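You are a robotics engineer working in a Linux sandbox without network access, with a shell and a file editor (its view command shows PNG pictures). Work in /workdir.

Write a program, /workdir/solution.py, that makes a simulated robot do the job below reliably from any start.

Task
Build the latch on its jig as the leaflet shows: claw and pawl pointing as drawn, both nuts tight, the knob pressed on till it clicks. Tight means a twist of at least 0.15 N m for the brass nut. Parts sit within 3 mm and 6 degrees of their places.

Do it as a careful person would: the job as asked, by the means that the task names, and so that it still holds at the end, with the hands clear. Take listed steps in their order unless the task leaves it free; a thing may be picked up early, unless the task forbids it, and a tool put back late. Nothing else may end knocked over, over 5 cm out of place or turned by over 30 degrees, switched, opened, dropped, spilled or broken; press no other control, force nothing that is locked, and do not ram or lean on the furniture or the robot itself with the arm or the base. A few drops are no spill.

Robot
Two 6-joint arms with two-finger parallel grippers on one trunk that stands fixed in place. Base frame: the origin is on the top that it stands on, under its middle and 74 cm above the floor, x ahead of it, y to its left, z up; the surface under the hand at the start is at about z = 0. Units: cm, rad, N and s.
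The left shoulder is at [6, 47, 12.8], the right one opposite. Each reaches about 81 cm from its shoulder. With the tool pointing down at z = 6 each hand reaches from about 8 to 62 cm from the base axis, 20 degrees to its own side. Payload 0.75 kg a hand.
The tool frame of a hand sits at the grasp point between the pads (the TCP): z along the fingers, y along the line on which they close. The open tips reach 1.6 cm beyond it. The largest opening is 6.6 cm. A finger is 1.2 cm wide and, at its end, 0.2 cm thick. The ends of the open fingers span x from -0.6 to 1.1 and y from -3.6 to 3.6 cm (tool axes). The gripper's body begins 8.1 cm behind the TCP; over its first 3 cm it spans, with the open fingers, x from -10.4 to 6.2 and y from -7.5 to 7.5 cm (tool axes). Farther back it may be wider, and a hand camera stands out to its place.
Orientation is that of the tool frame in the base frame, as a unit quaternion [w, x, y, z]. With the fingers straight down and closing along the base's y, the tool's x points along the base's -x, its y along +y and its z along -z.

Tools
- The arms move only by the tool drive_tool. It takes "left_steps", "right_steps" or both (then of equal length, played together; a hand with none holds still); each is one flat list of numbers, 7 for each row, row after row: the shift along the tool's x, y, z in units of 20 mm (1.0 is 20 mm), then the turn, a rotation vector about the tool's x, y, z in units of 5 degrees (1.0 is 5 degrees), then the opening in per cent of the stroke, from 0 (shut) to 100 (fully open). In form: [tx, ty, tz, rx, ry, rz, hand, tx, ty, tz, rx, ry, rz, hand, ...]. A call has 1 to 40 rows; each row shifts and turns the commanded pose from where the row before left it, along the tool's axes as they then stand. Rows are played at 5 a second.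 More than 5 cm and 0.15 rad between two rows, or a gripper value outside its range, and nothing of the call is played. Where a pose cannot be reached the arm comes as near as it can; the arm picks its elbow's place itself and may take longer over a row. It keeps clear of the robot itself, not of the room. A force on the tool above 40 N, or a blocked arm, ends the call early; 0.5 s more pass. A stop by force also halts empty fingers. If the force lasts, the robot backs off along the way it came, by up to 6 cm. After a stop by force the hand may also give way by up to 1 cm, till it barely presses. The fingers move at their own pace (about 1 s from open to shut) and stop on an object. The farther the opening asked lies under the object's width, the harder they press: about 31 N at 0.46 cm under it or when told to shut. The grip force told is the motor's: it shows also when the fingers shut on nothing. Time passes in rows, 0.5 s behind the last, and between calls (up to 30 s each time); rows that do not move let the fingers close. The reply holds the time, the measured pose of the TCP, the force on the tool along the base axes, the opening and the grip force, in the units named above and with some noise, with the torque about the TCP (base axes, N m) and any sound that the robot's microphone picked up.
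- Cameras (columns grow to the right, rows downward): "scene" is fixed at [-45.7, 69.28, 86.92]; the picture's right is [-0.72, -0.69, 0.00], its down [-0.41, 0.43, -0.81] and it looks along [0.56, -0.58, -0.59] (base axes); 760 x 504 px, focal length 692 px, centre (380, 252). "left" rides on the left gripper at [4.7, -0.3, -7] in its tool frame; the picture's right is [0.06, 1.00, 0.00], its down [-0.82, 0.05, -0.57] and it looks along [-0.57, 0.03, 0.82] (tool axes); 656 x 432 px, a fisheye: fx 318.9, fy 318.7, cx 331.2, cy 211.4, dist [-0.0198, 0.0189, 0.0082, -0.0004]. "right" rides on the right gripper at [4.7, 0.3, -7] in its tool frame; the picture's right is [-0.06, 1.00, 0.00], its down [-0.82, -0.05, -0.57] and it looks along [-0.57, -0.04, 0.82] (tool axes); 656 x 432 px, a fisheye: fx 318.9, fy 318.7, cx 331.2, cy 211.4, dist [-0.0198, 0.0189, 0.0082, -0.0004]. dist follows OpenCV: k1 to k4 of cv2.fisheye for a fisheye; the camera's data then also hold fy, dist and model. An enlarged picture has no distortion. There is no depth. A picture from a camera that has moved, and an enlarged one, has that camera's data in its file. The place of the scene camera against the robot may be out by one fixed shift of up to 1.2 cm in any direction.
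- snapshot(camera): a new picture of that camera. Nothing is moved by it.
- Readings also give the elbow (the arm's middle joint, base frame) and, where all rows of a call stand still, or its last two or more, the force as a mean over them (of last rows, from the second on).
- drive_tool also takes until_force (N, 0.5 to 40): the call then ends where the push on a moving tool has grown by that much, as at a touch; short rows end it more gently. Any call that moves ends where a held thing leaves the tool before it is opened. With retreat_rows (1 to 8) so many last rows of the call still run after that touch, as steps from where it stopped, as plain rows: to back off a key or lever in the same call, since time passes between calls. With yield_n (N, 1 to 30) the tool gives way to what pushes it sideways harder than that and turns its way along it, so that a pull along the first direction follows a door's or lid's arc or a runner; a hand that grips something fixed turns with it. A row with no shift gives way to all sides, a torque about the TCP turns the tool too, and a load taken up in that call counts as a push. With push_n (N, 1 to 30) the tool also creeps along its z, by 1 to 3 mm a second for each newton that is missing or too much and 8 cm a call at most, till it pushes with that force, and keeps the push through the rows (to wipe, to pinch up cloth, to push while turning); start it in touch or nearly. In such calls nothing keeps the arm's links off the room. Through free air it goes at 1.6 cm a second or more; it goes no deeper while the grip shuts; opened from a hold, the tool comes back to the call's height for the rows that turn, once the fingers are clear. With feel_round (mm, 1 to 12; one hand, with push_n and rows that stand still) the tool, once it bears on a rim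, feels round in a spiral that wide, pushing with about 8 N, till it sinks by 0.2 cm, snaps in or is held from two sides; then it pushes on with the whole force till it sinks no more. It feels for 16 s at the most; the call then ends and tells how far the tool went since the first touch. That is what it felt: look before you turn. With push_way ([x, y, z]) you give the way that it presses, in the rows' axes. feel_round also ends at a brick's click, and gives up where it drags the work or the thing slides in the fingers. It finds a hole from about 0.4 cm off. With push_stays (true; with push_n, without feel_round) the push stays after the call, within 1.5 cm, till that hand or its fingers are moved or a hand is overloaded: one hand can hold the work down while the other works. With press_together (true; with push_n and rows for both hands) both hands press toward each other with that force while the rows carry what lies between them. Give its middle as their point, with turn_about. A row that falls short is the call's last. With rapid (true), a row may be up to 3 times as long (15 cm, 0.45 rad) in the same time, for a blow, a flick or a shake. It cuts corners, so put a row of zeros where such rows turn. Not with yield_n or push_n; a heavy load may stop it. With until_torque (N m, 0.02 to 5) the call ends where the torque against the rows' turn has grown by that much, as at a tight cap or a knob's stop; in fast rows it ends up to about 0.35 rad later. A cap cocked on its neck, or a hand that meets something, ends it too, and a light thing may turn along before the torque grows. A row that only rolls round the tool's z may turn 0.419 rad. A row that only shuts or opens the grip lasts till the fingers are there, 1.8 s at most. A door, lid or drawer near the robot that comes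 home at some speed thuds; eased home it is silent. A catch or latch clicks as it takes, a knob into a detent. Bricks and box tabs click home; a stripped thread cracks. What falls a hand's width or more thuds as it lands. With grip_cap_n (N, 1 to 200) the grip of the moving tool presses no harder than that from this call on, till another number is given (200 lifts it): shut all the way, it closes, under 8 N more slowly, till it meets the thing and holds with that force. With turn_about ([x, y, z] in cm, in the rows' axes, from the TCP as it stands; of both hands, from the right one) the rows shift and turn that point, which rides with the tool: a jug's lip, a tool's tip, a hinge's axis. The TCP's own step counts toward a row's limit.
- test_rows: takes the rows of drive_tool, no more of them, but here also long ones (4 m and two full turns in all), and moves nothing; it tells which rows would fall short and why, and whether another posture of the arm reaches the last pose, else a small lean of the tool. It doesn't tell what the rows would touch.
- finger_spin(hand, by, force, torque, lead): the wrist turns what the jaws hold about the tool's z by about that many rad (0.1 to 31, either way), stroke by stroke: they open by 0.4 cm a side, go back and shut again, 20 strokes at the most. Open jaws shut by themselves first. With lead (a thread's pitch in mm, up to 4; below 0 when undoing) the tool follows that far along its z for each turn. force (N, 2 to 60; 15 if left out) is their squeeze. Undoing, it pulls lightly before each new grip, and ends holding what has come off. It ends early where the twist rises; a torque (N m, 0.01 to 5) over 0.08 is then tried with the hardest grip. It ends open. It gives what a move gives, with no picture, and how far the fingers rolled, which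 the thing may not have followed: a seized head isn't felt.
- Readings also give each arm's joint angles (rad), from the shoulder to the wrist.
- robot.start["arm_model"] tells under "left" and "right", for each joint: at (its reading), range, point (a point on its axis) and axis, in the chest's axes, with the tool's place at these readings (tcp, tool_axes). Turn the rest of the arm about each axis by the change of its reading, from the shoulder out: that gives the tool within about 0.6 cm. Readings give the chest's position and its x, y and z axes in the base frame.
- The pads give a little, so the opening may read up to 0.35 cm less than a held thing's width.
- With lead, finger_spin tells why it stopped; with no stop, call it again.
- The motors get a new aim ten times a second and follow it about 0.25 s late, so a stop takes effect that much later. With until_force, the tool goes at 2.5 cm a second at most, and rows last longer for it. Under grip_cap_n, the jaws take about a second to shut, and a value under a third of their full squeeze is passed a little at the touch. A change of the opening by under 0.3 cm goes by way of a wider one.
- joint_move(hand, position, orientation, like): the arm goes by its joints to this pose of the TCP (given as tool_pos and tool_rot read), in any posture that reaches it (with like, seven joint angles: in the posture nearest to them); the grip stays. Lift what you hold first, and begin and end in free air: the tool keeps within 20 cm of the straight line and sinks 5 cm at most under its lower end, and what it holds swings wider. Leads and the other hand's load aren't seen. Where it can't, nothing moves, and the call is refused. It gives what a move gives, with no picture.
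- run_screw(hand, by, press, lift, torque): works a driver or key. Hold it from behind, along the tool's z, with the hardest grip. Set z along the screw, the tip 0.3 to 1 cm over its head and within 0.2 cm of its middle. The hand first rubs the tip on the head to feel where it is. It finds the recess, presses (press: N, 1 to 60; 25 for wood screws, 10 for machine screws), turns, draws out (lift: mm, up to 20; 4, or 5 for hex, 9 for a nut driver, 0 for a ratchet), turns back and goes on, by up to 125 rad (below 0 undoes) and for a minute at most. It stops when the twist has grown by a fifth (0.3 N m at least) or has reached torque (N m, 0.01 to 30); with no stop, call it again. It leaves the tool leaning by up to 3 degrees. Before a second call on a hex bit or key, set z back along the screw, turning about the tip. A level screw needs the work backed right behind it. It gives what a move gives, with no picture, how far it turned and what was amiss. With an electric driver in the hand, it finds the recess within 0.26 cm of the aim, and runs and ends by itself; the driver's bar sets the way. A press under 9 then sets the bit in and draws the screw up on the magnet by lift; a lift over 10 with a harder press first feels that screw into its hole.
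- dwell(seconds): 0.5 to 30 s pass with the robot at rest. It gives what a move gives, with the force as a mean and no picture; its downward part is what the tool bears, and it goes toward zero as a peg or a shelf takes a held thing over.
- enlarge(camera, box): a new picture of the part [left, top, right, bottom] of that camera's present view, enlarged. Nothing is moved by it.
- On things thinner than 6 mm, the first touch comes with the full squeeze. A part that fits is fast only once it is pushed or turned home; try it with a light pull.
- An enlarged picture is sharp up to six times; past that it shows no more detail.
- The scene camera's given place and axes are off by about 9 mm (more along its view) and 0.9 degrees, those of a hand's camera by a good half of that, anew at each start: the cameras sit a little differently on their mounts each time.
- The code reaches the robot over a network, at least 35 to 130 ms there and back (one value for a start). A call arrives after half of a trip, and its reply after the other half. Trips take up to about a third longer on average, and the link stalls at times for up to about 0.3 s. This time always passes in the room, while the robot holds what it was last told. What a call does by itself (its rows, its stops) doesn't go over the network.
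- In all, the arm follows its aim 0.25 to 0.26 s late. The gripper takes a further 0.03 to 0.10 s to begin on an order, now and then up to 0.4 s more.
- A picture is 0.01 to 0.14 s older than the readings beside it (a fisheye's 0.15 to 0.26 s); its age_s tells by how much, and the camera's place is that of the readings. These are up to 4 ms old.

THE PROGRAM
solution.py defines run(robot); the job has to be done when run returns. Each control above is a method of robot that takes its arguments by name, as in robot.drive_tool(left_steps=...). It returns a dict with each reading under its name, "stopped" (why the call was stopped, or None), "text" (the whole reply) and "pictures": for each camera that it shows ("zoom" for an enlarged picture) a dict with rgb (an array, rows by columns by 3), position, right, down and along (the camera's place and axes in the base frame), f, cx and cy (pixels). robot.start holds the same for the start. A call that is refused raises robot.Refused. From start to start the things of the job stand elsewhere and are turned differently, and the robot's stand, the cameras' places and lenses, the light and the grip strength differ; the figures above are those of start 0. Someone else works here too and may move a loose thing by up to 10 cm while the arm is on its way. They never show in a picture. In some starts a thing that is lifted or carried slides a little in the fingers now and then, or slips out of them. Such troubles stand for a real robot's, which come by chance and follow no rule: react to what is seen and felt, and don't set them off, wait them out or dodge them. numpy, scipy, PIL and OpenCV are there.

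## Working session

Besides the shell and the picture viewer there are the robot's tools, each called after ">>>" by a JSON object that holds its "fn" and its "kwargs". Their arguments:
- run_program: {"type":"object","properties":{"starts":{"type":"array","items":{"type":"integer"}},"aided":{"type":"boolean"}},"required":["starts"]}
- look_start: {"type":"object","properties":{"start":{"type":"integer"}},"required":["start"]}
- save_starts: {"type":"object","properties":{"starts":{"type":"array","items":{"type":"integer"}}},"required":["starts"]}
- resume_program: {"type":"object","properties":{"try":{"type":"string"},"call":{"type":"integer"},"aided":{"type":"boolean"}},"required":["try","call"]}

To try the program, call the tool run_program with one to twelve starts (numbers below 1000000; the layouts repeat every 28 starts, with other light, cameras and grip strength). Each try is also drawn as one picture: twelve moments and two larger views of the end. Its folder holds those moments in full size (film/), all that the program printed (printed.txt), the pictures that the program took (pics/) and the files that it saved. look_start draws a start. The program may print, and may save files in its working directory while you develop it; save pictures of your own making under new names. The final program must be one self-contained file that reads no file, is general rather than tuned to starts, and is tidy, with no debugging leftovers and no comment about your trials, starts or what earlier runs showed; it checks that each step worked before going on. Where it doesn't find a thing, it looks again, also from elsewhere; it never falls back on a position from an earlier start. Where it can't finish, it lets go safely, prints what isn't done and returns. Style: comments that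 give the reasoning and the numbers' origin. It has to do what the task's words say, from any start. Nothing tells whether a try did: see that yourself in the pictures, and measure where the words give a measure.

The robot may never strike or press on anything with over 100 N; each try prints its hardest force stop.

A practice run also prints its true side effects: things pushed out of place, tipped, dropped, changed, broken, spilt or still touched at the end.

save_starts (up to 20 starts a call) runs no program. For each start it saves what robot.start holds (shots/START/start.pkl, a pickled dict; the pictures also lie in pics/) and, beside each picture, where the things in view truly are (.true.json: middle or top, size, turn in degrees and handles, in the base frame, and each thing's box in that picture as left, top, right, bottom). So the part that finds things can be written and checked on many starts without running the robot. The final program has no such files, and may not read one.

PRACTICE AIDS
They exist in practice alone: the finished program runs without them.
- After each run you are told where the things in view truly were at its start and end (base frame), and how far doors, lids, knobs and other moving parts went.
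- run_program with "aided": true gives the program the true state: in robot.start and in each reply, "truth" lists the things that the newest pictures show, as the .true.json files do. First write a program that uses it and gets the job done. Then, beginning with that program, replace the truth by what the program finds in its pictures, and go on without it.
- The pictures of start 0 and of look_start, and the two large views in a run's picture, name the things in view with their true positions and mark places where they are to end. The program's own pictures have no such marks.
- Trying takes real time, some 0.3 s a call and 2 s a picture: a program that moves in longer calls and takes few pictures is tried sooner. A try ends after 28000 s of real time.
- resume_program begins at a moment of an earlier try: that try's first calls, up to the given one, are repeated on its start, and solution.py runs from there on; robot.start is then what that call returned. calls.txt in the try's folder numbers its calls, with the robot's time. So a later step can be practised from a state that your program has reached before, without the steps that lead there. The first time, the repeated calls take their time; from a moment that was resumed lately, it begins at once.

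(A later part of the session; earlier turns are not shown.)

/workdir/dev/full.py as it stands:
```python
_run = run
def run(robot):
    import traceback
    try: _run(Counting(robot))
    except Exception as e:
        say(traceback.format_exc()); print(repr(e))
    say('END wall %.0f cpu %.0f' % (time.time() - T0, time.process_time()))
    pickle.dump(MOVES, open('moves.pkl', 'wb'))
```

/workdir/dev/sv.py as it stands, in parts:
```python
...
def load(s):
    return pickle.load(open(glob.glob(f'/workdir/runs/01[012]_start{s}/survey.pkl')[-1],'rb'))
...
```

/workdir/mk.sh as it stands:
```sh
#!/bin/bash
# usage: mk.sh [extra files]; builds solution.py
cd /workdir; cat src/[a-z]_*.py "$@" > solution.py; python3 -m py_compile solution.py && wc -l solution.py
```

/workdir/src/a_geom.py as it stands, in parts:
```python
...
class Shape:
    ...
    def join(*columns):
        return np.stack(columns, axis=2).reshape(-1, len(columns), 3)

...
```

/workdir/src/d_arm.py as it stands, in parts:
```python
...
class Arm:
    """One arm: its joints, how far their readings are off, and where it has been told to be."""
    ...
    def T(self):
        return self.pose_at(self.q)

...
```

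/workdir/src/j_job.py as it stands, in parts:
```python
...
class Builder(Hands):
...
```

```bash
cd /workdir && sed -n 378,400p runs/045_start290/calls.txt && sed -n 790,945p solution.py && python3 - <<'E'
import json,glob
f=sorted(glob.glob('shots/*/pics/*scene.true.json'))+sorted(glob.glob('shots/*/*scene*.true.json'))
print(f[:2])
if f: print(json.dumps(json.load(open(f[0])))[:2500])
E
```

```text
378 714.6 s drive_tool
379 715.7 s drive_tool
380 716.7 s drive_tool
381 717.6 s drive_tool
382 719.0 s drive_tool
383 720.5 s drive_tool
384 721.3 s joint_move
385 722.6 s drive_tool
386 723.8 s drive_tool
387 724.6 s drive_tool
388 725.7 s drive_tool
389 726.7 s drive_tool
390 727.6 s drive_tool
391 729.0 s drive_tool
392 730.3 s drive_tool
393 731.7 s drive_tool
394 733.0 s drive_tool
395 734.4 s drive_tool
396 735.7 s drive_tool
397 737.5 s drive_tool
398 737.5 s enlarge
399 742.8 s drive_tool
400 744.3 s drive_tool
        return np.vstack([np.c_[circle(x, y, 92, 16), np.zeros(16), np.full(16, 16)], (x, y, 40, 75), (x, y, z, 60)])

    # --- Readings

    def read(self, reply):
        w, x, y, z = reply[self.side + '_tool_rot']
        self.told = pose(np.array(reply[self.side + '_tool_pos']) * 10, Rotation.from_quat([x, y, z, w]).as_matrix())
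        # The pose is told more finely than the angles, so these are worked out from it.
        listed, q = np.array(reply[self.side + '_joint angles'])[JOINTS], self.inverse(self.told)
        self.q = q if q is not None and np.abs(q - listed).max() < 0.03 else listed
        self.opening = reply[self.side + '_opening'] * 10
        self.force = np.array(reply[self.side + '_wrist_force'])
        self.torque = np.array(reply[self.side + '_torque'])
        self.clicked |= 'snap' in reply['text'] or 'click' in reply['text']

    @property
    def T(self):
        return self.pose_at(self.q)

    def camera(self, told):
        """The true pose of the camera, from the one that a picture tells."""
        return self.T @ inv(self.frames(self.q)[6]) @ told @ untwist(self.errors[12:])

    def slopes(self):
        """The tool's twist in the base frame for a unit change of each joint's offset and give."""
        screws = self.screws(self.frames(self.q + self.offsets(self.q)))
        return np.c_[screws, screws * self.weight_torques(self.q)]

    def nudge(self, change):
        self.errors += change

    # --- Moves

    def call(self, control, **arguments):
        """Run one of the robot's controls. After a stop, the aim that the motors hold is no longer known."""
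        try:
            reply = getattr(self.robot, control)(**arguments)
        except self.robot.Refused as refusal:
            self.forget_aim()
            raise Refusal(str(refusal)) from refusal
        self.read(reply)
        if reply['stopped']:
            self.forget_aim()
        if self.load and self.opening < 1:
            raise Missing(self.load)
        return reply

    def forget_aim(self):
        self.wanted, self.heading, self.aim_known = self.q, np.zeros(6), False
        self.aim = self.aim_for(self.q)

    def aim_for(self, q, push=0.0):
        """The aim that leads each joint by its sag and, in the way that it turns, by its friction.

        A push (N, downwards) is asked of the joints by their stiffness: an aim that just lay lower
        would also swing the soft wrist, and shove the work sideways.
        """
        weight = self.weight_torques(q)
        lead = self.heading * (FRICTION[0] + FRICTION[1] * np.abs(weight)) - SAG[0] - SAG[1] * weight - self.lag
        return q + lead + self.torques(q, 0, push) / STIFFNESS

    def restate_aim(self):
        """Rows are steps from the last aim; a joint move on the spot says outright where that is.

        Right by the robot's body that is refused. Rows can still lead away from there, if a few mm off.
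        """
        T = self.frames(self.aim)[6]
        x, y, z, w = Rotation.from_matrix(T[:3, :3]).as_quat().tolist()
        with contextlib.suppress(Refusal):
            reply = self.call('joint_move', hand=self.side, position=(T[:3, 3] / 10).tolist(),
                              orientation=[w, x, y, z], like=np.insert(self.aim, 2, 0).tolist())
            self.aim_known = not reply['stopped']

    def rows(self, start, end):
        """The rows from one aim to another, each within the drive's limits of 5 cm and 0.15 rad."""
        step = twist(inv(self.frames(start)[6]) @ self.frames(end)[6])
        pieces = max(1, math.ceil(np.linalg.norm(step[:3]) / 48), math.ceil(np.linalg.norm(step[3:]) / 0.145))
        stops = [self.frames(aim)[6] for aim in np.linspace(start, end, pieces + 1)]
        steps = [twist(inv(before) @ after) for before, after in itertools.pairwise(stops)]
        return [[*step[:3] / 20, *np.degrees(step[3:]) / 5, self.grip] for step in steps]

    def allowed(self, q):
        """Whether the robot's own guard, which keeps wide of all its body, lets the arm take this posture."""
        key = tuple(np.round(q / 0.01))
        if key not in self.verdicts:
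            step = twist(inv(self.frames(self.aim)[6]) @ self.frames(self.aim_for(q))[6])
            row = np.r_[step[:3] / 20, np.degrees(step[3:]) / 5, self.grip].tolist()
            self.verdicts[key] = self.robot.test_rows(**{self.side + '_steps': row})['text']
        return 'no clear posture' not in self.verdicts[key]

    def follow(self, path, push=0.0, rest=0):
        """Lead the joints through these postures, one a row, then stand for `rest` rows."""
        if not self.aim_known:
            self.restate_aim()
        rows, self.set_out = [], (self.q, self.wanted)
        for q in path:
            self.heading = np.clip(self.heading + 2 * (q - self.wanted) / FRICTION[0], -1, 1)
            self.wanted, before, self.aim = q, self.aim, self.aim_for(q, push)
            rows += self.rows(before, self.aim)
        self.play(rows, rest)

    def unbend(self):
        """Bring back an elbow that is stretched or past its stretch, where drawing the hand in would fold it wrongly.

        The hand is tipped inwards with the wrist at its stop (2.2 rad), which leaves the drive only the elbow for it.
        """
        if self.q[2] < 0.33 and self.q[4] > 1.8:
            bent = self.q + (0.6 - self.q[2]) * np.array([0, -0.5, 1, 0, 0, 0])
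            bent[4] = 2.18
            self.follow(np.linspace(self.q, bent, 7)[1:], rest=2)

    def roll(self, to, step=0.4, rest=0, **stops):
        """Turn the last joint alone; rows that do no more than that may be this long (rad)."""
        if not self.aim_known:
            self.restate_aim()
        change = (to - self.wanted[5]) * np.eye(6)[5]
        count = int(abs(change[5]) / step) + 1
        self.wanted, self.aim = self.wanted + change, self.aim + change
        self.play([[0, 0, 0, 0, 0, self.sign[5] * np.degrees(change[5]) / 5 / count, self.grip]] * count, rest, **stops)

    def play(self, moves, rest, **stops):
        rows = moves + [[0, 0, 0, 0, 0, 0, self.grip]] * rest
        for first in range(0, len(rows), 40):
            steps = {self.side + '_steps': np.ravel(rows[first:first + 40]).tolist()}
            reply = self.call('drive_tool', **steps, **stops)
            if reply['stopped']:
                raise Stopped(reply['stopped'])
            if 'out of reach' in reply['text']:
                self.forget_aim()
                if moves:  # a wrist that stands wound up against a tight nut is told to fall short, too
                    raise Trouble(f'the {self.side} arm fell short')

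    def learn_lag(self, gain):
        """In free air, what is left between the readings and the wanted posture is more lag.

        A joint that stands still while its aim comes up from behind tells nothing of that.
        """
        error, went, asked = self.q - self.wanted, self.q - self.set_out[0], self.wanted - self.set_out[1]
        waiting = (np.abs(went) < 0.3 * np.abs(asked)) & (error * asked > 0) & (np.abs(asked) > 0.001)
        self.lag = np.clip(self.lag + gain * error * ~waiting, -0.05, 0.05)

    def set_opening(self, mm):
        self.grip = float(np.clip(100 * mm / STROKE, 0, 100))
        self.follow([], rest=3)


# ----------------------------------------------------------------------------------------------
# What is known. The joints' readings are off by degrees, but steadily so: one Kalman filter holds
# these errors together with the poses of all things, and every picture improves them all.
# ----------------------------------------------------------------------------------------------
# Spread of the joints' offsets (rad), of their give (rad per N m) and of a camera on its mount.
ARM_ERRORS = np.r_[np.radians([0.6, 0.7, 0.7, 2.5, 2.0, 2.0]), 1e-6, 0.002, 0.002, 0.002, 0.002, 1e-6,
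                   [6.0] * 3, [0.008] * 3]
ARM_DRIFT = np.r_[np.radians([0.03, 0.03, 0.03, 0.1, 0.1, 0.1]), np.zeros(12)]  # from one posture to a far one


['shots/0/pics/000_scene.true.json', 'shots/1/pics/000_scene.true.json']
{"time_s": 0.0, "things": [{"name": "latch bracket", "centre": [25.8, 19.0, 1.1], "size": [12.5, 11.3, 2.1], "yaw": 108.0, "tilt": 0, "foot_top_z": [0.0, 2.1], "box": [237, 336, 320, 378]}, {"name": "pivot bolt", "centre": [5.5, -15.6, 1.8], "size": [2.2, 1.9, 3.7], "yaw": -75.0, "tilt": 0, "foot_top_z": [0.0, 3.7], "box": [490, 309, 498, 317]}, {"name": "pivot bolt", "centre": [22.3, -0.7, 1.8], "size": [2.2, 1.9, 3.7], "yaw": -101.0, "tilt": 0, "foot_top_z": [0.0, 3.7], "box": [367, 295, 377, 315]}, {"name": "forked claw", "centre": [45.8, -20.4, 0.4], "size": [3.9, 5.1, 0.8], "yaw": 140.0, "tilt": 0, "foot_top_z": [0.0, 0.8], "box": [346, 212, 370, 225]}, {"name": "latch pawl", "centre": [55.2, -42.1, 1.0], "size": [7.2, 4.8, 2.0], "yaw": 31.0, "tilt": 0, "foot_top_z": [0.0, 2.0], "box": [379, 163, 406, 177]}, {"name": "cover strap", "centre": [39.3, -32.3, 1.4], "size": [8.7, 1.9, 0.4], "yaw": -122.0, "tilt": 0, "foot_top_z": [1.2, 1.6], "box": [396, 201, 433, 210]}, {"name": "brass nut", "centre": [30.5, -19.6, 0.8], "size": [2.0, 2.0, 1.6], "yaw": -53.0, "tilt": 0, "foot_top_z": [0.0, 1.6], "box": [401, 241, 411, 253]}, {"name": "brass nut", "centre": [11.7, -6.0, 0.8], "size": [2.0, 2.0, 1.6], "yaw": 22.0, "tilt": 0, "foot_top_z": [0.0, 1.6], "box": [428, 314, 439, 327]}, {"name": "release knob", "centre": [30.5, 6.9, 1.3], "size": [1.8, 1.8, 2.6], "yaw": 43.0, "tilt": 0, "foot_top_z": [0.0, 2.6], "box": [307, 298, 317, 313]}, {"name": "bracket rest", "centre": [38.0, 20.0, 0.6], "size": [6.0, 6.0, 1.2], "yaw": -90.0, "tilt": 0, "foot_top_z":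 [0.0, 1.2], "box": [226, 307, 255, 342]}, {"name": "strap rest", "centre": [39.3, -32.3, 0.6], "size": [6.0, 4.0, 1.2], "yaw": -122.0, "tilt": 0, "foot_top_z": [0.0, 1.2], "box": [400, 200, 430, 217]}, {"name": "leaflet", "centre": [61.7, -8.9, 13.3], "size": [42.0, 19.3, 26.5], "yaw": -90.0, "tilt": 0, "foot_top_z": [0.0, 26.5], "box": [155, 70, 367, 249]}]}
```

```bash
cd /workdir && cat > dev/twist_probe.py <<'E'
import numpy as np
from scipy.spatial.transform import Rotation
def run(robot):
    r = robot.start
    side = max(('left', 'right'), key=lambda s: r[s + '_gripper_force'])
    out = open('log.txt', 'w')
    def show(tag, r):
        w, x, y, z = r[side + '_tool_rot']
        R = Rotation.from_quat([x, y, z, w]).as_matrix()
        seen = {}
        for cam in (side, 'scene'):
            for t in robot.snapshot(camera=cam).get('truth', []):
                if t['name'] in ('pivot bolt', 'brass nut', 'latch pawl', 'latch bracket', 'cover strap'):
                    seen[t['name'], round(t['centre'][0] / 2), round(t['centre'][1] / 2)] = (t['name'].split()[1], t['centre'], t['yaw'])
        print(tag, 'q6 %.3f' % r[side + '_joint angles'][6], 'twist %.2f' % (-np.array(r[side + '_torque']) @ R[:, 2]), 'open', r[side + '_opening'], 'F', r[side + '_wrist_force'], r.get('stopped'), file=out)
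        print('    ', sorted(seen.values()), file=out, flush=True)
    show('start', r)
    for i in range(12):
        row = [0, 0, 0, 0, 0, np.degrees(0.025) / 5, 0]
        r = robot.drive_tool(**{side + '_steps': row * 2 + [0] * 14})
        show('step %d' % (i + 1), r)
    r = robot.drive_tool(**{side + '_steps': [0, 0, 0, 0, 0, 0, 46] * 4})
    show('open', r)
    r = robot.drive_tool(**{side + '_steps': [0, 0, -0.5, 0, 0, 0, 46] * 4})
    show('up', r)
E
cp dev/twist_probe.py solution.py
```

```text
(no output)
```

>>> {"fn": "resume_program", "kwargs": {"try": "045_start289", "call": 388, "aided": true}}

```text
start 289: the program ran to its end; ended at 736 s after 44 calls; force stops 0; side effects: none; picture: runs/046_start289/film.png
truly, at the start (base frame, cm): latch bracket middle [18.9, 23.2, 2.3], turned -91.0 degrees; pivot bolt middle [29.7, 20.2, 1.8], turned -67.0 degrees; pivot bolt middle [9.8, 4.8, 1.8], turned -102.0 degrees; forked claw middle [37.3, 11.2, 0.4], turned 45.0 degrees; latch pawl middle [15.5, -11.5, 1.0], turned 173.0 degrees; cover strap middle [29.7, -15.4, 1.4], turned -99.0 degrees; brass nut middle [17.6, 7.2, 0.8], turned -131.0 degrees; brass nut middle [15.8, -27.1, 0.8], turned -159.0 degrees; release knob middle [13.7, -1.3, 1.3], turned 115.0 degrees; leaflet middle [52.5, 4.7, 13.3], turned -90.0 degrees; strap rest middle [29.7, -15.4, 0.6], turned -99.0 degrees; bracket rest middle [14.7, 24.2, 0.6], turned -65.0 degrees
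truly, at the end (base frame, cm): latch bracket middle [28.6, 3.1, 4.1], turned -90.0 degrees; pivot bolt middle [27.6, 6.1, 4.0], turned -154.0 degrees; pivot bolt middle [28.3, -0.7, 4.0], turned 30.0 degrees; forked claw middle [26.6, -0.5, 3.7], turned -90.0 degrees; latch pawl middle [28.9, 5.1, 4.3], turned -90.0 degrees; cover strap middle [28.0, 2.7, 4.3], turned -84.0 degrees; brass nut middle [27.6, 6.1, 5.3], turned 122.0 degrees; brass nut middle [15.8, -27.1, 0.8], turned -159.0 degrees; release knob middle [13.7, -1.3, 1.3], turned 115.0 degrees; bracket rest middle [14.7, 24.2, 0.6], turned -65.0 degrees; strap rest middle [29.7, -15.5, 0.6], turned -100.0 degrees; leaflet middle [52.5, 4.7, 13.3], turned -90.0 degrees
```

```bash
cd /workdir && cat runs/046_start289/log.txt
```

```text
start q6 1.805 twist -0.02 open 3.04 F [-2.1, 3.9, 0.9] None
     [('bolt', [27.6, 6.1, 4.0], -154.0), ('bolt', [28.4, -0.7, 4.0], 30.0), ('bracket', [28.6, 3.1, 4.1], -90.0), ('nut', [15.8, -27.1, 0.8], -159.0), ('nut', [27.6, 6.1, 5.3], 128.0), ('pawl', [28.9, 5.1, 4.3], -90.0), ('strap', [28.0, 2.7, 4.3], -84.0)]
step 1 q6 1.761 twist 0.07 open 1.95 F [-0.2, -0.6, 1.8] None
     [('bolt', [27.6, 6.1, 4.0], -154.0), ('bolt', [28.3, -0.7, 4.0], 30.0), ('bracket', [28.6, 3.1, 4.1], -90.0), ('nut', [15.8, -27.1, 0.8], -159.0), ('nut', [27.6, 6.1, 5.3], 128.0), ('pawl', [28.9, 5.1, 4.3], -90.0), ('strap', [28.0, 2.7, 4.3], -84.0)]
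step 2 q6 1.719 twist 0.13 open 1.95 F [-0.1, -0.6, 1.7] None
     [('bolt', [27.6, 6.1, 4.0], -155.0), ('bolt', [28.3, -0.7, 4.0], 30.0), ('bracket', [28.5, 3.1, 4.1], -91.0), ('nut', [15.8, -27.1, 0.8], -159.0), ('nut', [27.6, 6.1, 5.3], 127.0), ('pawl', [28.9, 5.1, 4.3], -91.0), ('strap', [27.9, 2.7, 4.3], -85.0)]
step 3 q6 1.686 twist 0.26 open 1.95 F [-0.4, 0.1, 1.4] None
     [('bolt', [27.6, 6.1, 4.0], -155.0), ('bolt', [28.2, -0.7, 4.0], 30.0), ('bracket', [28.5, 3.1, 4.1], -92.0), ('nut', [15.8, -27.1, 0.8], -159.0), ('nut', [27.6, 6.1, 5.3], 126.0), ('pawl', [28.9, 5.1, 4.3], -92.0), ('strap', [27.9, 2.7, 4.3], -85.0)]
step 4 q6 1.639 twist 0.30 open 1.94 F [1.0, -1.5, 4.6] None
     [('bolt', [27.6, 6.1, 4.0], -155.0), ('bolt', [28.2, -0.7, 4.0], 30.0), ('bracket', [28.5, 3.1, 4.1], -92.0), ('nut', [15.8, -27.1, 0.8], -159.0), ('nut', [27.6, 6.1, 5.3], 125.0), ('pawl', [28.9, 5.1, 4.3], -92.0), ('strap', [27.9, 2.7, 4.3], -85.0)]
step 5 q6 1.595 twist 0.38 open 1.94 F [-1.7, 1.3, -0.2] None
     [('bolt', [27.6, 6.1, 4.0], -156.0), ('bolt', [28.2, -0.7, 4.0], 30.0), ('bracket', [28.5, 3.1, 4.1], -92.0), ('nut', [15.8, -27.1, 0.8], -159.0), ('nut', [27.6, 6.1, 5.3], 123.0), ('pawl', [28.9, 5.1, 4.3], -92.0), ('strap', [27.9, 2.7, 4.3], -85.0)]
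step 6 q6 1.553 twist 0.41 open 1.95 F [1.7, -2.4, 2.6] None
     [('bolt', [27.6, 6.1, 4.0], -156.0), ('bolt', [28.2, -0.7, 4.0], 30.0), ('bracket', [28.5, 3.1, 4.1], -92.0), ('nut', [15.8, -27.1, 0.8], -159.0), ('nut', [27.6, 6.1, 5.3], 122.0), ('pawl', [28.9, 5.1, 4.3], -92.0), ('strap', [27.9, 2.7, 4.3], -85.0)]
step 7 q6 1.494 twist 0.32 open 1.96 F [-0.8, 1.3, 0.3] None
     [('bolt', [27.6, 6.1, 4.0], -156.0), ('bolt', [28.2, -0.7, 4.0], 30.0), ('bracket', [28.5, 3.1, 4.1], -92.0), ('nut', [15.8, -27.1, 0.8], -159.0), ('nut', [27.6, 6.1, 5.3], 122.0), ('pawl', [28.9, 5.1, 4.3], -92.0), ('strap', [27.9, 2.7, 4.3], -85.0)]
step 8 q6 1.436 twist 0.32 open 2.01 F [0.1, -1.2, -0.4] None
     [('bolt', [27.6, 6.1, 4.0], -156.0), ('bolt', [28.2, -0.7, 4.0], 30.0), ('bracket', [28.5, 3.1, 4.1], -92.0), ('nut', [15.8, -27.1, 0.8], -159.0), ('nut', [27.6, 6.1, 5.3], 121.0), ('pawl', [28.9, 5.1, 4.3], -92.0), ('strap', [27.9, 2.7, 4.3], -86.0)]
step 9 q6 1.386 twist 0.31 open 2.04 F [0.6, -0.5, 0.2] None
     [('bolt', [27.6, 6.1, 4.0], -156.0), ('bolt', [28.2, -0.7, 4.0], 30.0), ('bracket', [28.5, 3.1, 4.1], -92.0), ('nut', [15.8, -27.1, 0.8], -159.0), ('nut', [27.6, 6.1, 5.3], 121.0), ('pawl', [28.9, 5.1, 4.3], -92.0), ('strap', [27.9, 2.7, 4.3], -86.0)]
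step 10 q6 1.342 twist 0.29 open 2.03 F [1.6, -2.9, 1.1] None
     [('bolt', [27.6, 6.1, 4.0], -156.0), ('bolt', [28.2, -0.7, 4.0], 30.0), ('bracket', [28.5, 3.1, 4.1], -92.0), ('nut', [15.8, -27.1, 0.8], -159.0), ('nut', [27.6, 6.1, 5.3], 121.0), ('pawl', [28.9, 5.1, 4.3], -92.0), ('strap', [27.9, 2.7, 4.3], -86.0)]
step 11 q6 1.286 twist 0.23 open 2.04 F [1.5, -3.0, 1.3] None
     [('bolt', [27.6, 6.1, 4.0], -156.0), ('bolt', [28.2, -0.7, 4.0], 30.0), ('bracket', [28.5, 3.1, 4.1], -92.0), ('nut', [15.8, -27.1, 0.8], -159.0), ('nut', [27.6, 6.1, 5.3], 121.0), ('pawl', [28.9, 5.1, 4.3], -92.0), ('strap', [27.9, 2.7, 4.3], -86.0)]
step 12 q6 1.230 twist 0.20 open 2.05 F [1.9, -4.5, 0.8] None
     [('bolt', [27.6, 6.1, 4.0], -156.0), ('bolt', [28.2, -0.7, 4.0], 30.0), ('bracket', [28.5, 3.1, 4.1], -92.0), ('nut', [15.8, -27.1, 0.8], -159.0), ('nut', [27.6, 6.1, 5.3], 120.0), ('pawl', [28.9, 5.1, 4.3], -92.0), ('strap', [27.9, 2.7, 4.3], -86.0)]
open q6 1.210 twist 0.04 open 3.05 F [-0.4, 2.6, -0.3] None
     [('bolt', [27.6, 6.1, 4.0], -155.0), ('bolt', [28.3, -0.7, 4.0], 30.0), ('bracket', [28.5, 3.1, 4.1], -91.0), ('nut', [15.8, -27.1, 0.8], -159.0), ('nut', [27.6, 6.1, 5.3], 121.0), ('pawl', [28.9, 5.1, 4.3], -91.0), ('strap', [27.9, 2.7, 4.3], -85.0)]
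up q6 1.206 twist -0.02 open 3.05 F [-0.2, -0.7, -4.1] None
     [('bolt', [27.6, 6.1, 4.0], -154.0), ('bolt', [28.3, -0.7, 4.0], 30.0), ('bracket', [28.6, 3.1, 4.1], -90.0), ('nut', [15.8, -27.1, 0.8], -159.0), ('nut', [27.6, 6.1, 5.3], 122.0), ('pawl', [28.9, 5.1, 4.3], -90.0), ('strap', [28.0, 2.7, 4.3], -84.0)]
```

>>> {"fn": "resume_program", "kwargs": {"try": "045_start290", "call": 390, "aided": true}}

```text
start 290: the program ran to its end; ended at 747 s after 44 calls; force stops 0; side effects: none; picture: runs/047_start290/film.png
truly, at the start (base frame, cm): latch bracket middle [26.9, 12.3, 2.0], turned 149.0 degrees; pivot bolt middle [11.4, -0.9, 1.8], turned -14.0 degrees; pivot bolt middle [41.4, -0.7, 1.8], turned -99.0 degrees; forked claw middle [20.2, -2.2, 0.4], turned 99.0 degrees; latch pawl middle [32.4, -22.2, 1.0], turned 22.0 degrees; cover strap middle [39.5, -36.6, 1.4], turned -72.0 degrees; brass nut middle [23.9, -17.7, 0.8], turned -100.0 degrees; brass nut middle [18.7, -12.3, 0.8], turned -25.0 degrees; release knob middle [26.3, -31.5, 1.3], turned 131.0 degrees; bracket rest middle [23.4, 17.7, 0.6], turned -99.0 degrees; strap rest middle [39.5, -36.6, 0.6], turned -72.0 degrees; leaflet middle [54.9, -15.3, 13.3], turned -87.0 degrees
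truly, at the end (base frame, cm): latch bracket middle [33.4, -6.8, 4.1], turned -89.0 degrees; pivot bolt middle [32.6, -3.9, 4.0], turned -154.0 degrees; pivot bolt middle [33.3, -10.6, 4.0], turned 150.0 degrees; forked claw middle [31.6, -10.5, 3.7], turned -91.0 degrees; latch pawl middle [33.9, -4.9, 4.3], turned -91.0 degrees; cover strap middle [33.0, -7.3, 4.3], turned -83.0 degrees; brass nut middle [23.9, -17.7, 0.8], turned -100.0 degrees; brass nut middle [32.6, -3.9, 5.3], turned -122.0 degrees; release knob middle [26.3, -31.5, 1.3], turned 131.0 degrees; bracket rest middle [23.5, 17.8, 0.6], turned -97.0 degrees; leaflet middle [54.9, -15.3, 13.3], turned -87.0 degrees; strap rest middle [39.4, -36.7, 0.6], turned -72.0 degrees
```

```bash
cd /workdir && cp old/final_043.py solution.py && cat runs/047_start290/log.txt | sed -e "s/('nut', \[23.9[^)]*), //"
```

```text
start q6 -0.003 twist -0.02 open 6.6 F [0.9, 0.3, 1.2] None
     [('bolt', [32.6, -3.9, 4.0], -154.0), ('bolt', [33.3, -10.6, 4.0], 150.0), ('bracket', [33.4, -6.8, 4.1], -89.0), ('nut', [32.6, -3.9, 5.3], -122.0), ('pawl', [33.9, -4.9, 4.3], -91.0), ('strap', [33.0, -7.3, 4.3], -83.0)]
step 1 q6 -0.056 twist 0.03 open 0.01 F [-0.1, 0.3, -0.3] None
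     [('bolt', [32.6, -3.9, 4.0], -154.0), ('bolt', [33.3, -10.6, 4.0], 150.0), ('bracket', [33.4, -6.8, 4.1], -89.0), ('nut', [32.6, -3.9, 5.3], -122.0), ('pawl', [33.9, -4.9, 4.3], -91.0), ('strap', [33.0, -7.3, 4.3], -83.0)]
step 2 q6 -0.101 twist 0.03 open 0.01 F [0.5, 0.5, 1.0] None
     [('bolt', [32.6, -3.9, 4.0], -154.0), ('bolt', [33.3, -10.6, 4.0], 150.0), ('bracket', [33.4, -6.8, 4.1], -89.0), ('nut', [32.6, -3.9, 5.3], -122.0), ('pawl', [33.9, -4.9, 4.3], -91.0), ('strap', [33.0, -7.3, 4.3], -83.0)]
step 3 q6 -0.150 twist -0.01 open 0.01 F [-2.5, -0.5, -2.4] None
     [('bolt', [32.6, -3.9, 4.0], -154.0), ('bolt', [33.3, -10.6, 4.0], 150.0), ('bracket', [33.4, -6.8, 4.1], -89.0), ('nut', [32.6, -3.9, 5.3], -122.0), ('pawl', [33.9, -4.9, 4.3], -91.0), ('strap', [33.0, -7.3, 4.3], -83.0)]
step 4 q6 -0.199 twist 0.06 open 0.01 F [-1.5, 0.6, 0.8] None
     [('bolt', [32.6, -3.9, 4.0], -154.0), ('bolt', [33.3, -10.6, 4.0], 150.0), ('bracket', [33.4, -6.8, 4.1], -89.0), ('nut', [32.6, -3.9, 5.3], -122.0), ('pawl', [33.9, -4.9, 4.3], -91.0), ('strap', [33.0, -7.3, 4.3], -83.0)]
step 5 q6 -0.250 twist 0.02 open 0.01 F [-2.5, 0.2, -1.4] None
     [('bolt', [32.6, -3.9, 4.0], -154.0), ('bolt', [33.3, -10.6, 4.0], 150.0), ('bracket', [33.4, -6.8, 4.1], -89.0), ('nut', [32.6, -3.9, 5.3], -122.0), ('pawl', [33.9, -4.9, 4.3], -91.0), ('strap', [33.0, -7.3, 4.3], -83.0)]
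step 6 q6 -0.305 twist 0.04 open 0.01 F [-0.8, 1.0, -0.9] None
     [('bolt', [32.6, -3.9, 4.0], -154.0), ('bolt', [33.3, -10.6, 4.0], 150.0), ('bracket', [33.4, -6.8, 4.1], -89.0), ('nut', [32.6, -3.9, 5.3], -122.0), ('pawl', [33.9, -4.9, 4.3], -91.0), ('strap', [33.0, -7.3, 4.3], -83.0)]
step 7 q6 -0.346 twist -0.01 open 0.01 F [1.1, 0.7, 1.2] None
     [('bolt', [32.6, -3.9, 4.0], -154.0), ('bolt', [33.3, -10.6, 4.0], 150.0), ('bracket', [33.4, -6.8, 4.1], -89.0), ('nut', [32.6, -3.9, 5.3], -122.0), ('pawl', [33.9, -4.9, 4.3], -91.0), ('strap', [33.0, -7.3, 4.3], -83.0)]
step 8 q6 -0.398 twist 0.03 open 0.01 F [0.2, 0.2, 0.0] None
     [('bolt', [32.6, -3.9, 4.0], -154.0), ('bolt', [33.3, -10.6, 4.0], 150.0), ('bracket', [33.4, -6.8, 4.1], -89.0), ('nut', [32.6, -3.9, 5.3], -122.0), ('pawl', [33.9, -4.9, 4.3], -91.0), ('strap', [33.0, -7.3, 4.3], -83.0)]
step 9 q6 -0.452 twist 0.02 open 0.01 F [1.1, -0.5, 0.6] None
     [('bolt', [32.6, -3.9, 4.0], -154.0), ('bolt', [33.3, -10.6, 4.0], 150.0), ('bracket', [33.4, -6.8, 4.1], -89.0), ('nut', [32.6, -3.9, 5.3], -122.0), ('pawl', [33.9, -4.9, 4.3], -91.0), ('strap', [33.0, -7.3, 4.3], -83.0)]
step 10 q6 -0.494 twist 0.01 open 0.01 F [0.7, 0.0, 0.0] None
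     [('bolt', [32.6, -3.9, 4.0], -154.0), ('bolt', [33.3, -10.6, 4.0], 150.0), ('bracket', [33.4, -6.8, 4.1], -89.0), ('nut', [32.6, -3.9, 5.3], -122.0), ('pawl', [33.9, -4.9, 4.3], -91.0), ('strap', [33.0, -7.3, 4.3], -83.0)]
step 11 q6 -0.552 twist -0.03 open 0.01 F [1.4, 0.1, 1.0] None
     [('bolt', [32.6, -3.9, 4.0], -154.0), ('bolt', [33.3, -10.6, 4.0], 150.0), ('bracket', [33.4, -6.8, 4.1], -89.0), ('nut', [32.6, -3.9, 5.3], -122.0), ('pawl', [33.9, -4.9, 4.3], -91.0), ('strap', [33.0, -7.3, 4.3], -83.0)]
step 12 q6 -0.595 twist 0.04 open 0.01 F [0.1, 0.0, 0.7] None
     [('bolt', [32.6, -3.9, 4.0], -154.0), ('bolt', [33.3, -10.6, 4.0], 150.0), ('bracket', [33.4, -6.8, 4.1], -89.0), ('nut', [32.6, -3.9, 5.3], -122.0), ('pawl', [33.9, -4.9, 4.3], -91.0), ('strap', [33.0, -7.3, 4.3], -83.0)]
open q6 -0.602 twist 0.06 open 2.98 F [-0.3, -0.6, 0.0] None
     [('bolt', [32.6, -3.9, 4.0], -154.0), ('bolt', [33.3, -10.6, 4.0], 150.0), ('bracket', [33.4, -6.8, 4.1], -89.0), ('nut', [32.6, -3.9, 5.3], -122.0), ('pawl', [33.9, -4.9, 4.3], -91.0), ('strap', [33.0, -7.3, 4.3], -83.0)]
up q6 -0.604 twist -0.02 open 2.98 F [0.4, -0.6, -3.5] None
     [('bolt', [32.6, -3.9, 4.0], -154.0), ('bolt', [33.3, -10.6, 4.0], 150.0), ('bracket', [33.4, -6.8, 4.1], -89.0), ('nut', [32.6, -3.9, 5.3], -122.0), ('pawl', [33.9, -4.9, 4.3], -91.0), ('strap', [33.0, -7.3, 4.3], -83.0)]
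```

```bash
cd /workdir && grep -n "note(\|checkpoint(" src/j_job.py | head -40; cat > dev/nuts.py <<'E'

def nut_truth(robot, tag):
    seen = {}
    for t in robot._r.snapshot(camera='scene').get('truth', []):
        if t['name'] in ('pivot bolt', 'brass nut', 'latch pawl', 'forked claw', 'latch bracket', 'cover strap') and t['centre'][2] > 3.2:
            seen[t['name'], t['centre'][1]] = '%s z%.1f %d' % (t['name'].split()[1], t['centre'][2], t['yaw'])
    with open('nuts.txt', 'a') as f: print('%4d' % robot.n, tag.ljust(30), ' | '.join(seen[k] for k in sorted(seen, key=lambda k: (k[0], -k[1]))), file=f)
_roll = Arm.roll
def roll(self, to, step=0.4, rest=0, **stops):
    try: _roll(self, to, step, rest, **stops)
    except Stopped:
        nut_truth(self.robot, 'run-down stop'); raise
    if step < 0.03: nut_truth(self.robot, 'tighten %.2f' % (-self.torque @ self.T[:3, 2]))
Arm.roll = roll
_fit_step = Builder.fit
def fit_step(self, step):
    _fit_step(self, step)
    if step.kind in ('strap', 'nut', 'knob'): nut_truth(self.robot, 'FITTED ' + step.name)
Builder.fit = fit_step
E
./mk.sh dev/log.py dev/nuts.py dev/full.py; grep -n "self.robot = \|self.robot, " src/*.py | head
```

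```text
85:        note('RELAY', step.name, plan.arm.side, plan.cost, plan.grip.cost, plan.goal[:3, 3], tilt_of(thing.T), tilt_of(plan.goal))
101:                note('PLAN', step.name, plan.arm.side, plan.cost, plan.grip.cost, tilt_of(plan.goal))
118:            note('down', height, apart(arm.T, raised(tool, height), FINGERTIPS).mean(0), arm.force)
145:                note('miss', np.linalg.norm(miss, axis=1))
158:                note('heights', self.heights(thing, step))
180:        note('INSPECT', step.name, aside, self.heights(thing, step), tilt_of(thing.local), wrap(yaw_of(thing.local) - yaw_of(step.seat), KINDS[step.kind].period or 1e-9))
201:        note('ROLL', *ends, arm.wanted[5])
233:                note('tighten', arm.torque, arm.force, arm.q[5], arm.opening)
245:                note('stroke', arm.torque, arm.force, arm.opening)
260:        note('slackened', arm.torque, arm.force, arm.opening)
274:            note('LEVER', lever.name, self.swing(lever))
296:            note('STRAIGHTEN', step.name, self.swing(step))
313:            note('push', push, arm.force, arm.clicked)
360:        note('before release', twist(inv(self.jig.T @ step.seat) @ thing.T) * [1, 1, 1, 57.3, 57.3, 57.3])
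422:        note('RECOVER', trouble)
453:        checkpoint(self, 'bearings')
465:            checkpoint(self, step.name)
480:        note('FAILED', trouble)
2444 solution.py
src/d_arm.py:45:        self.robot, self.side = robot, side
src/d_arm.py:200:            reply = getattr(self.robot, control)(**arguments)
src/f_room.py:22:        self.robot = robot
```

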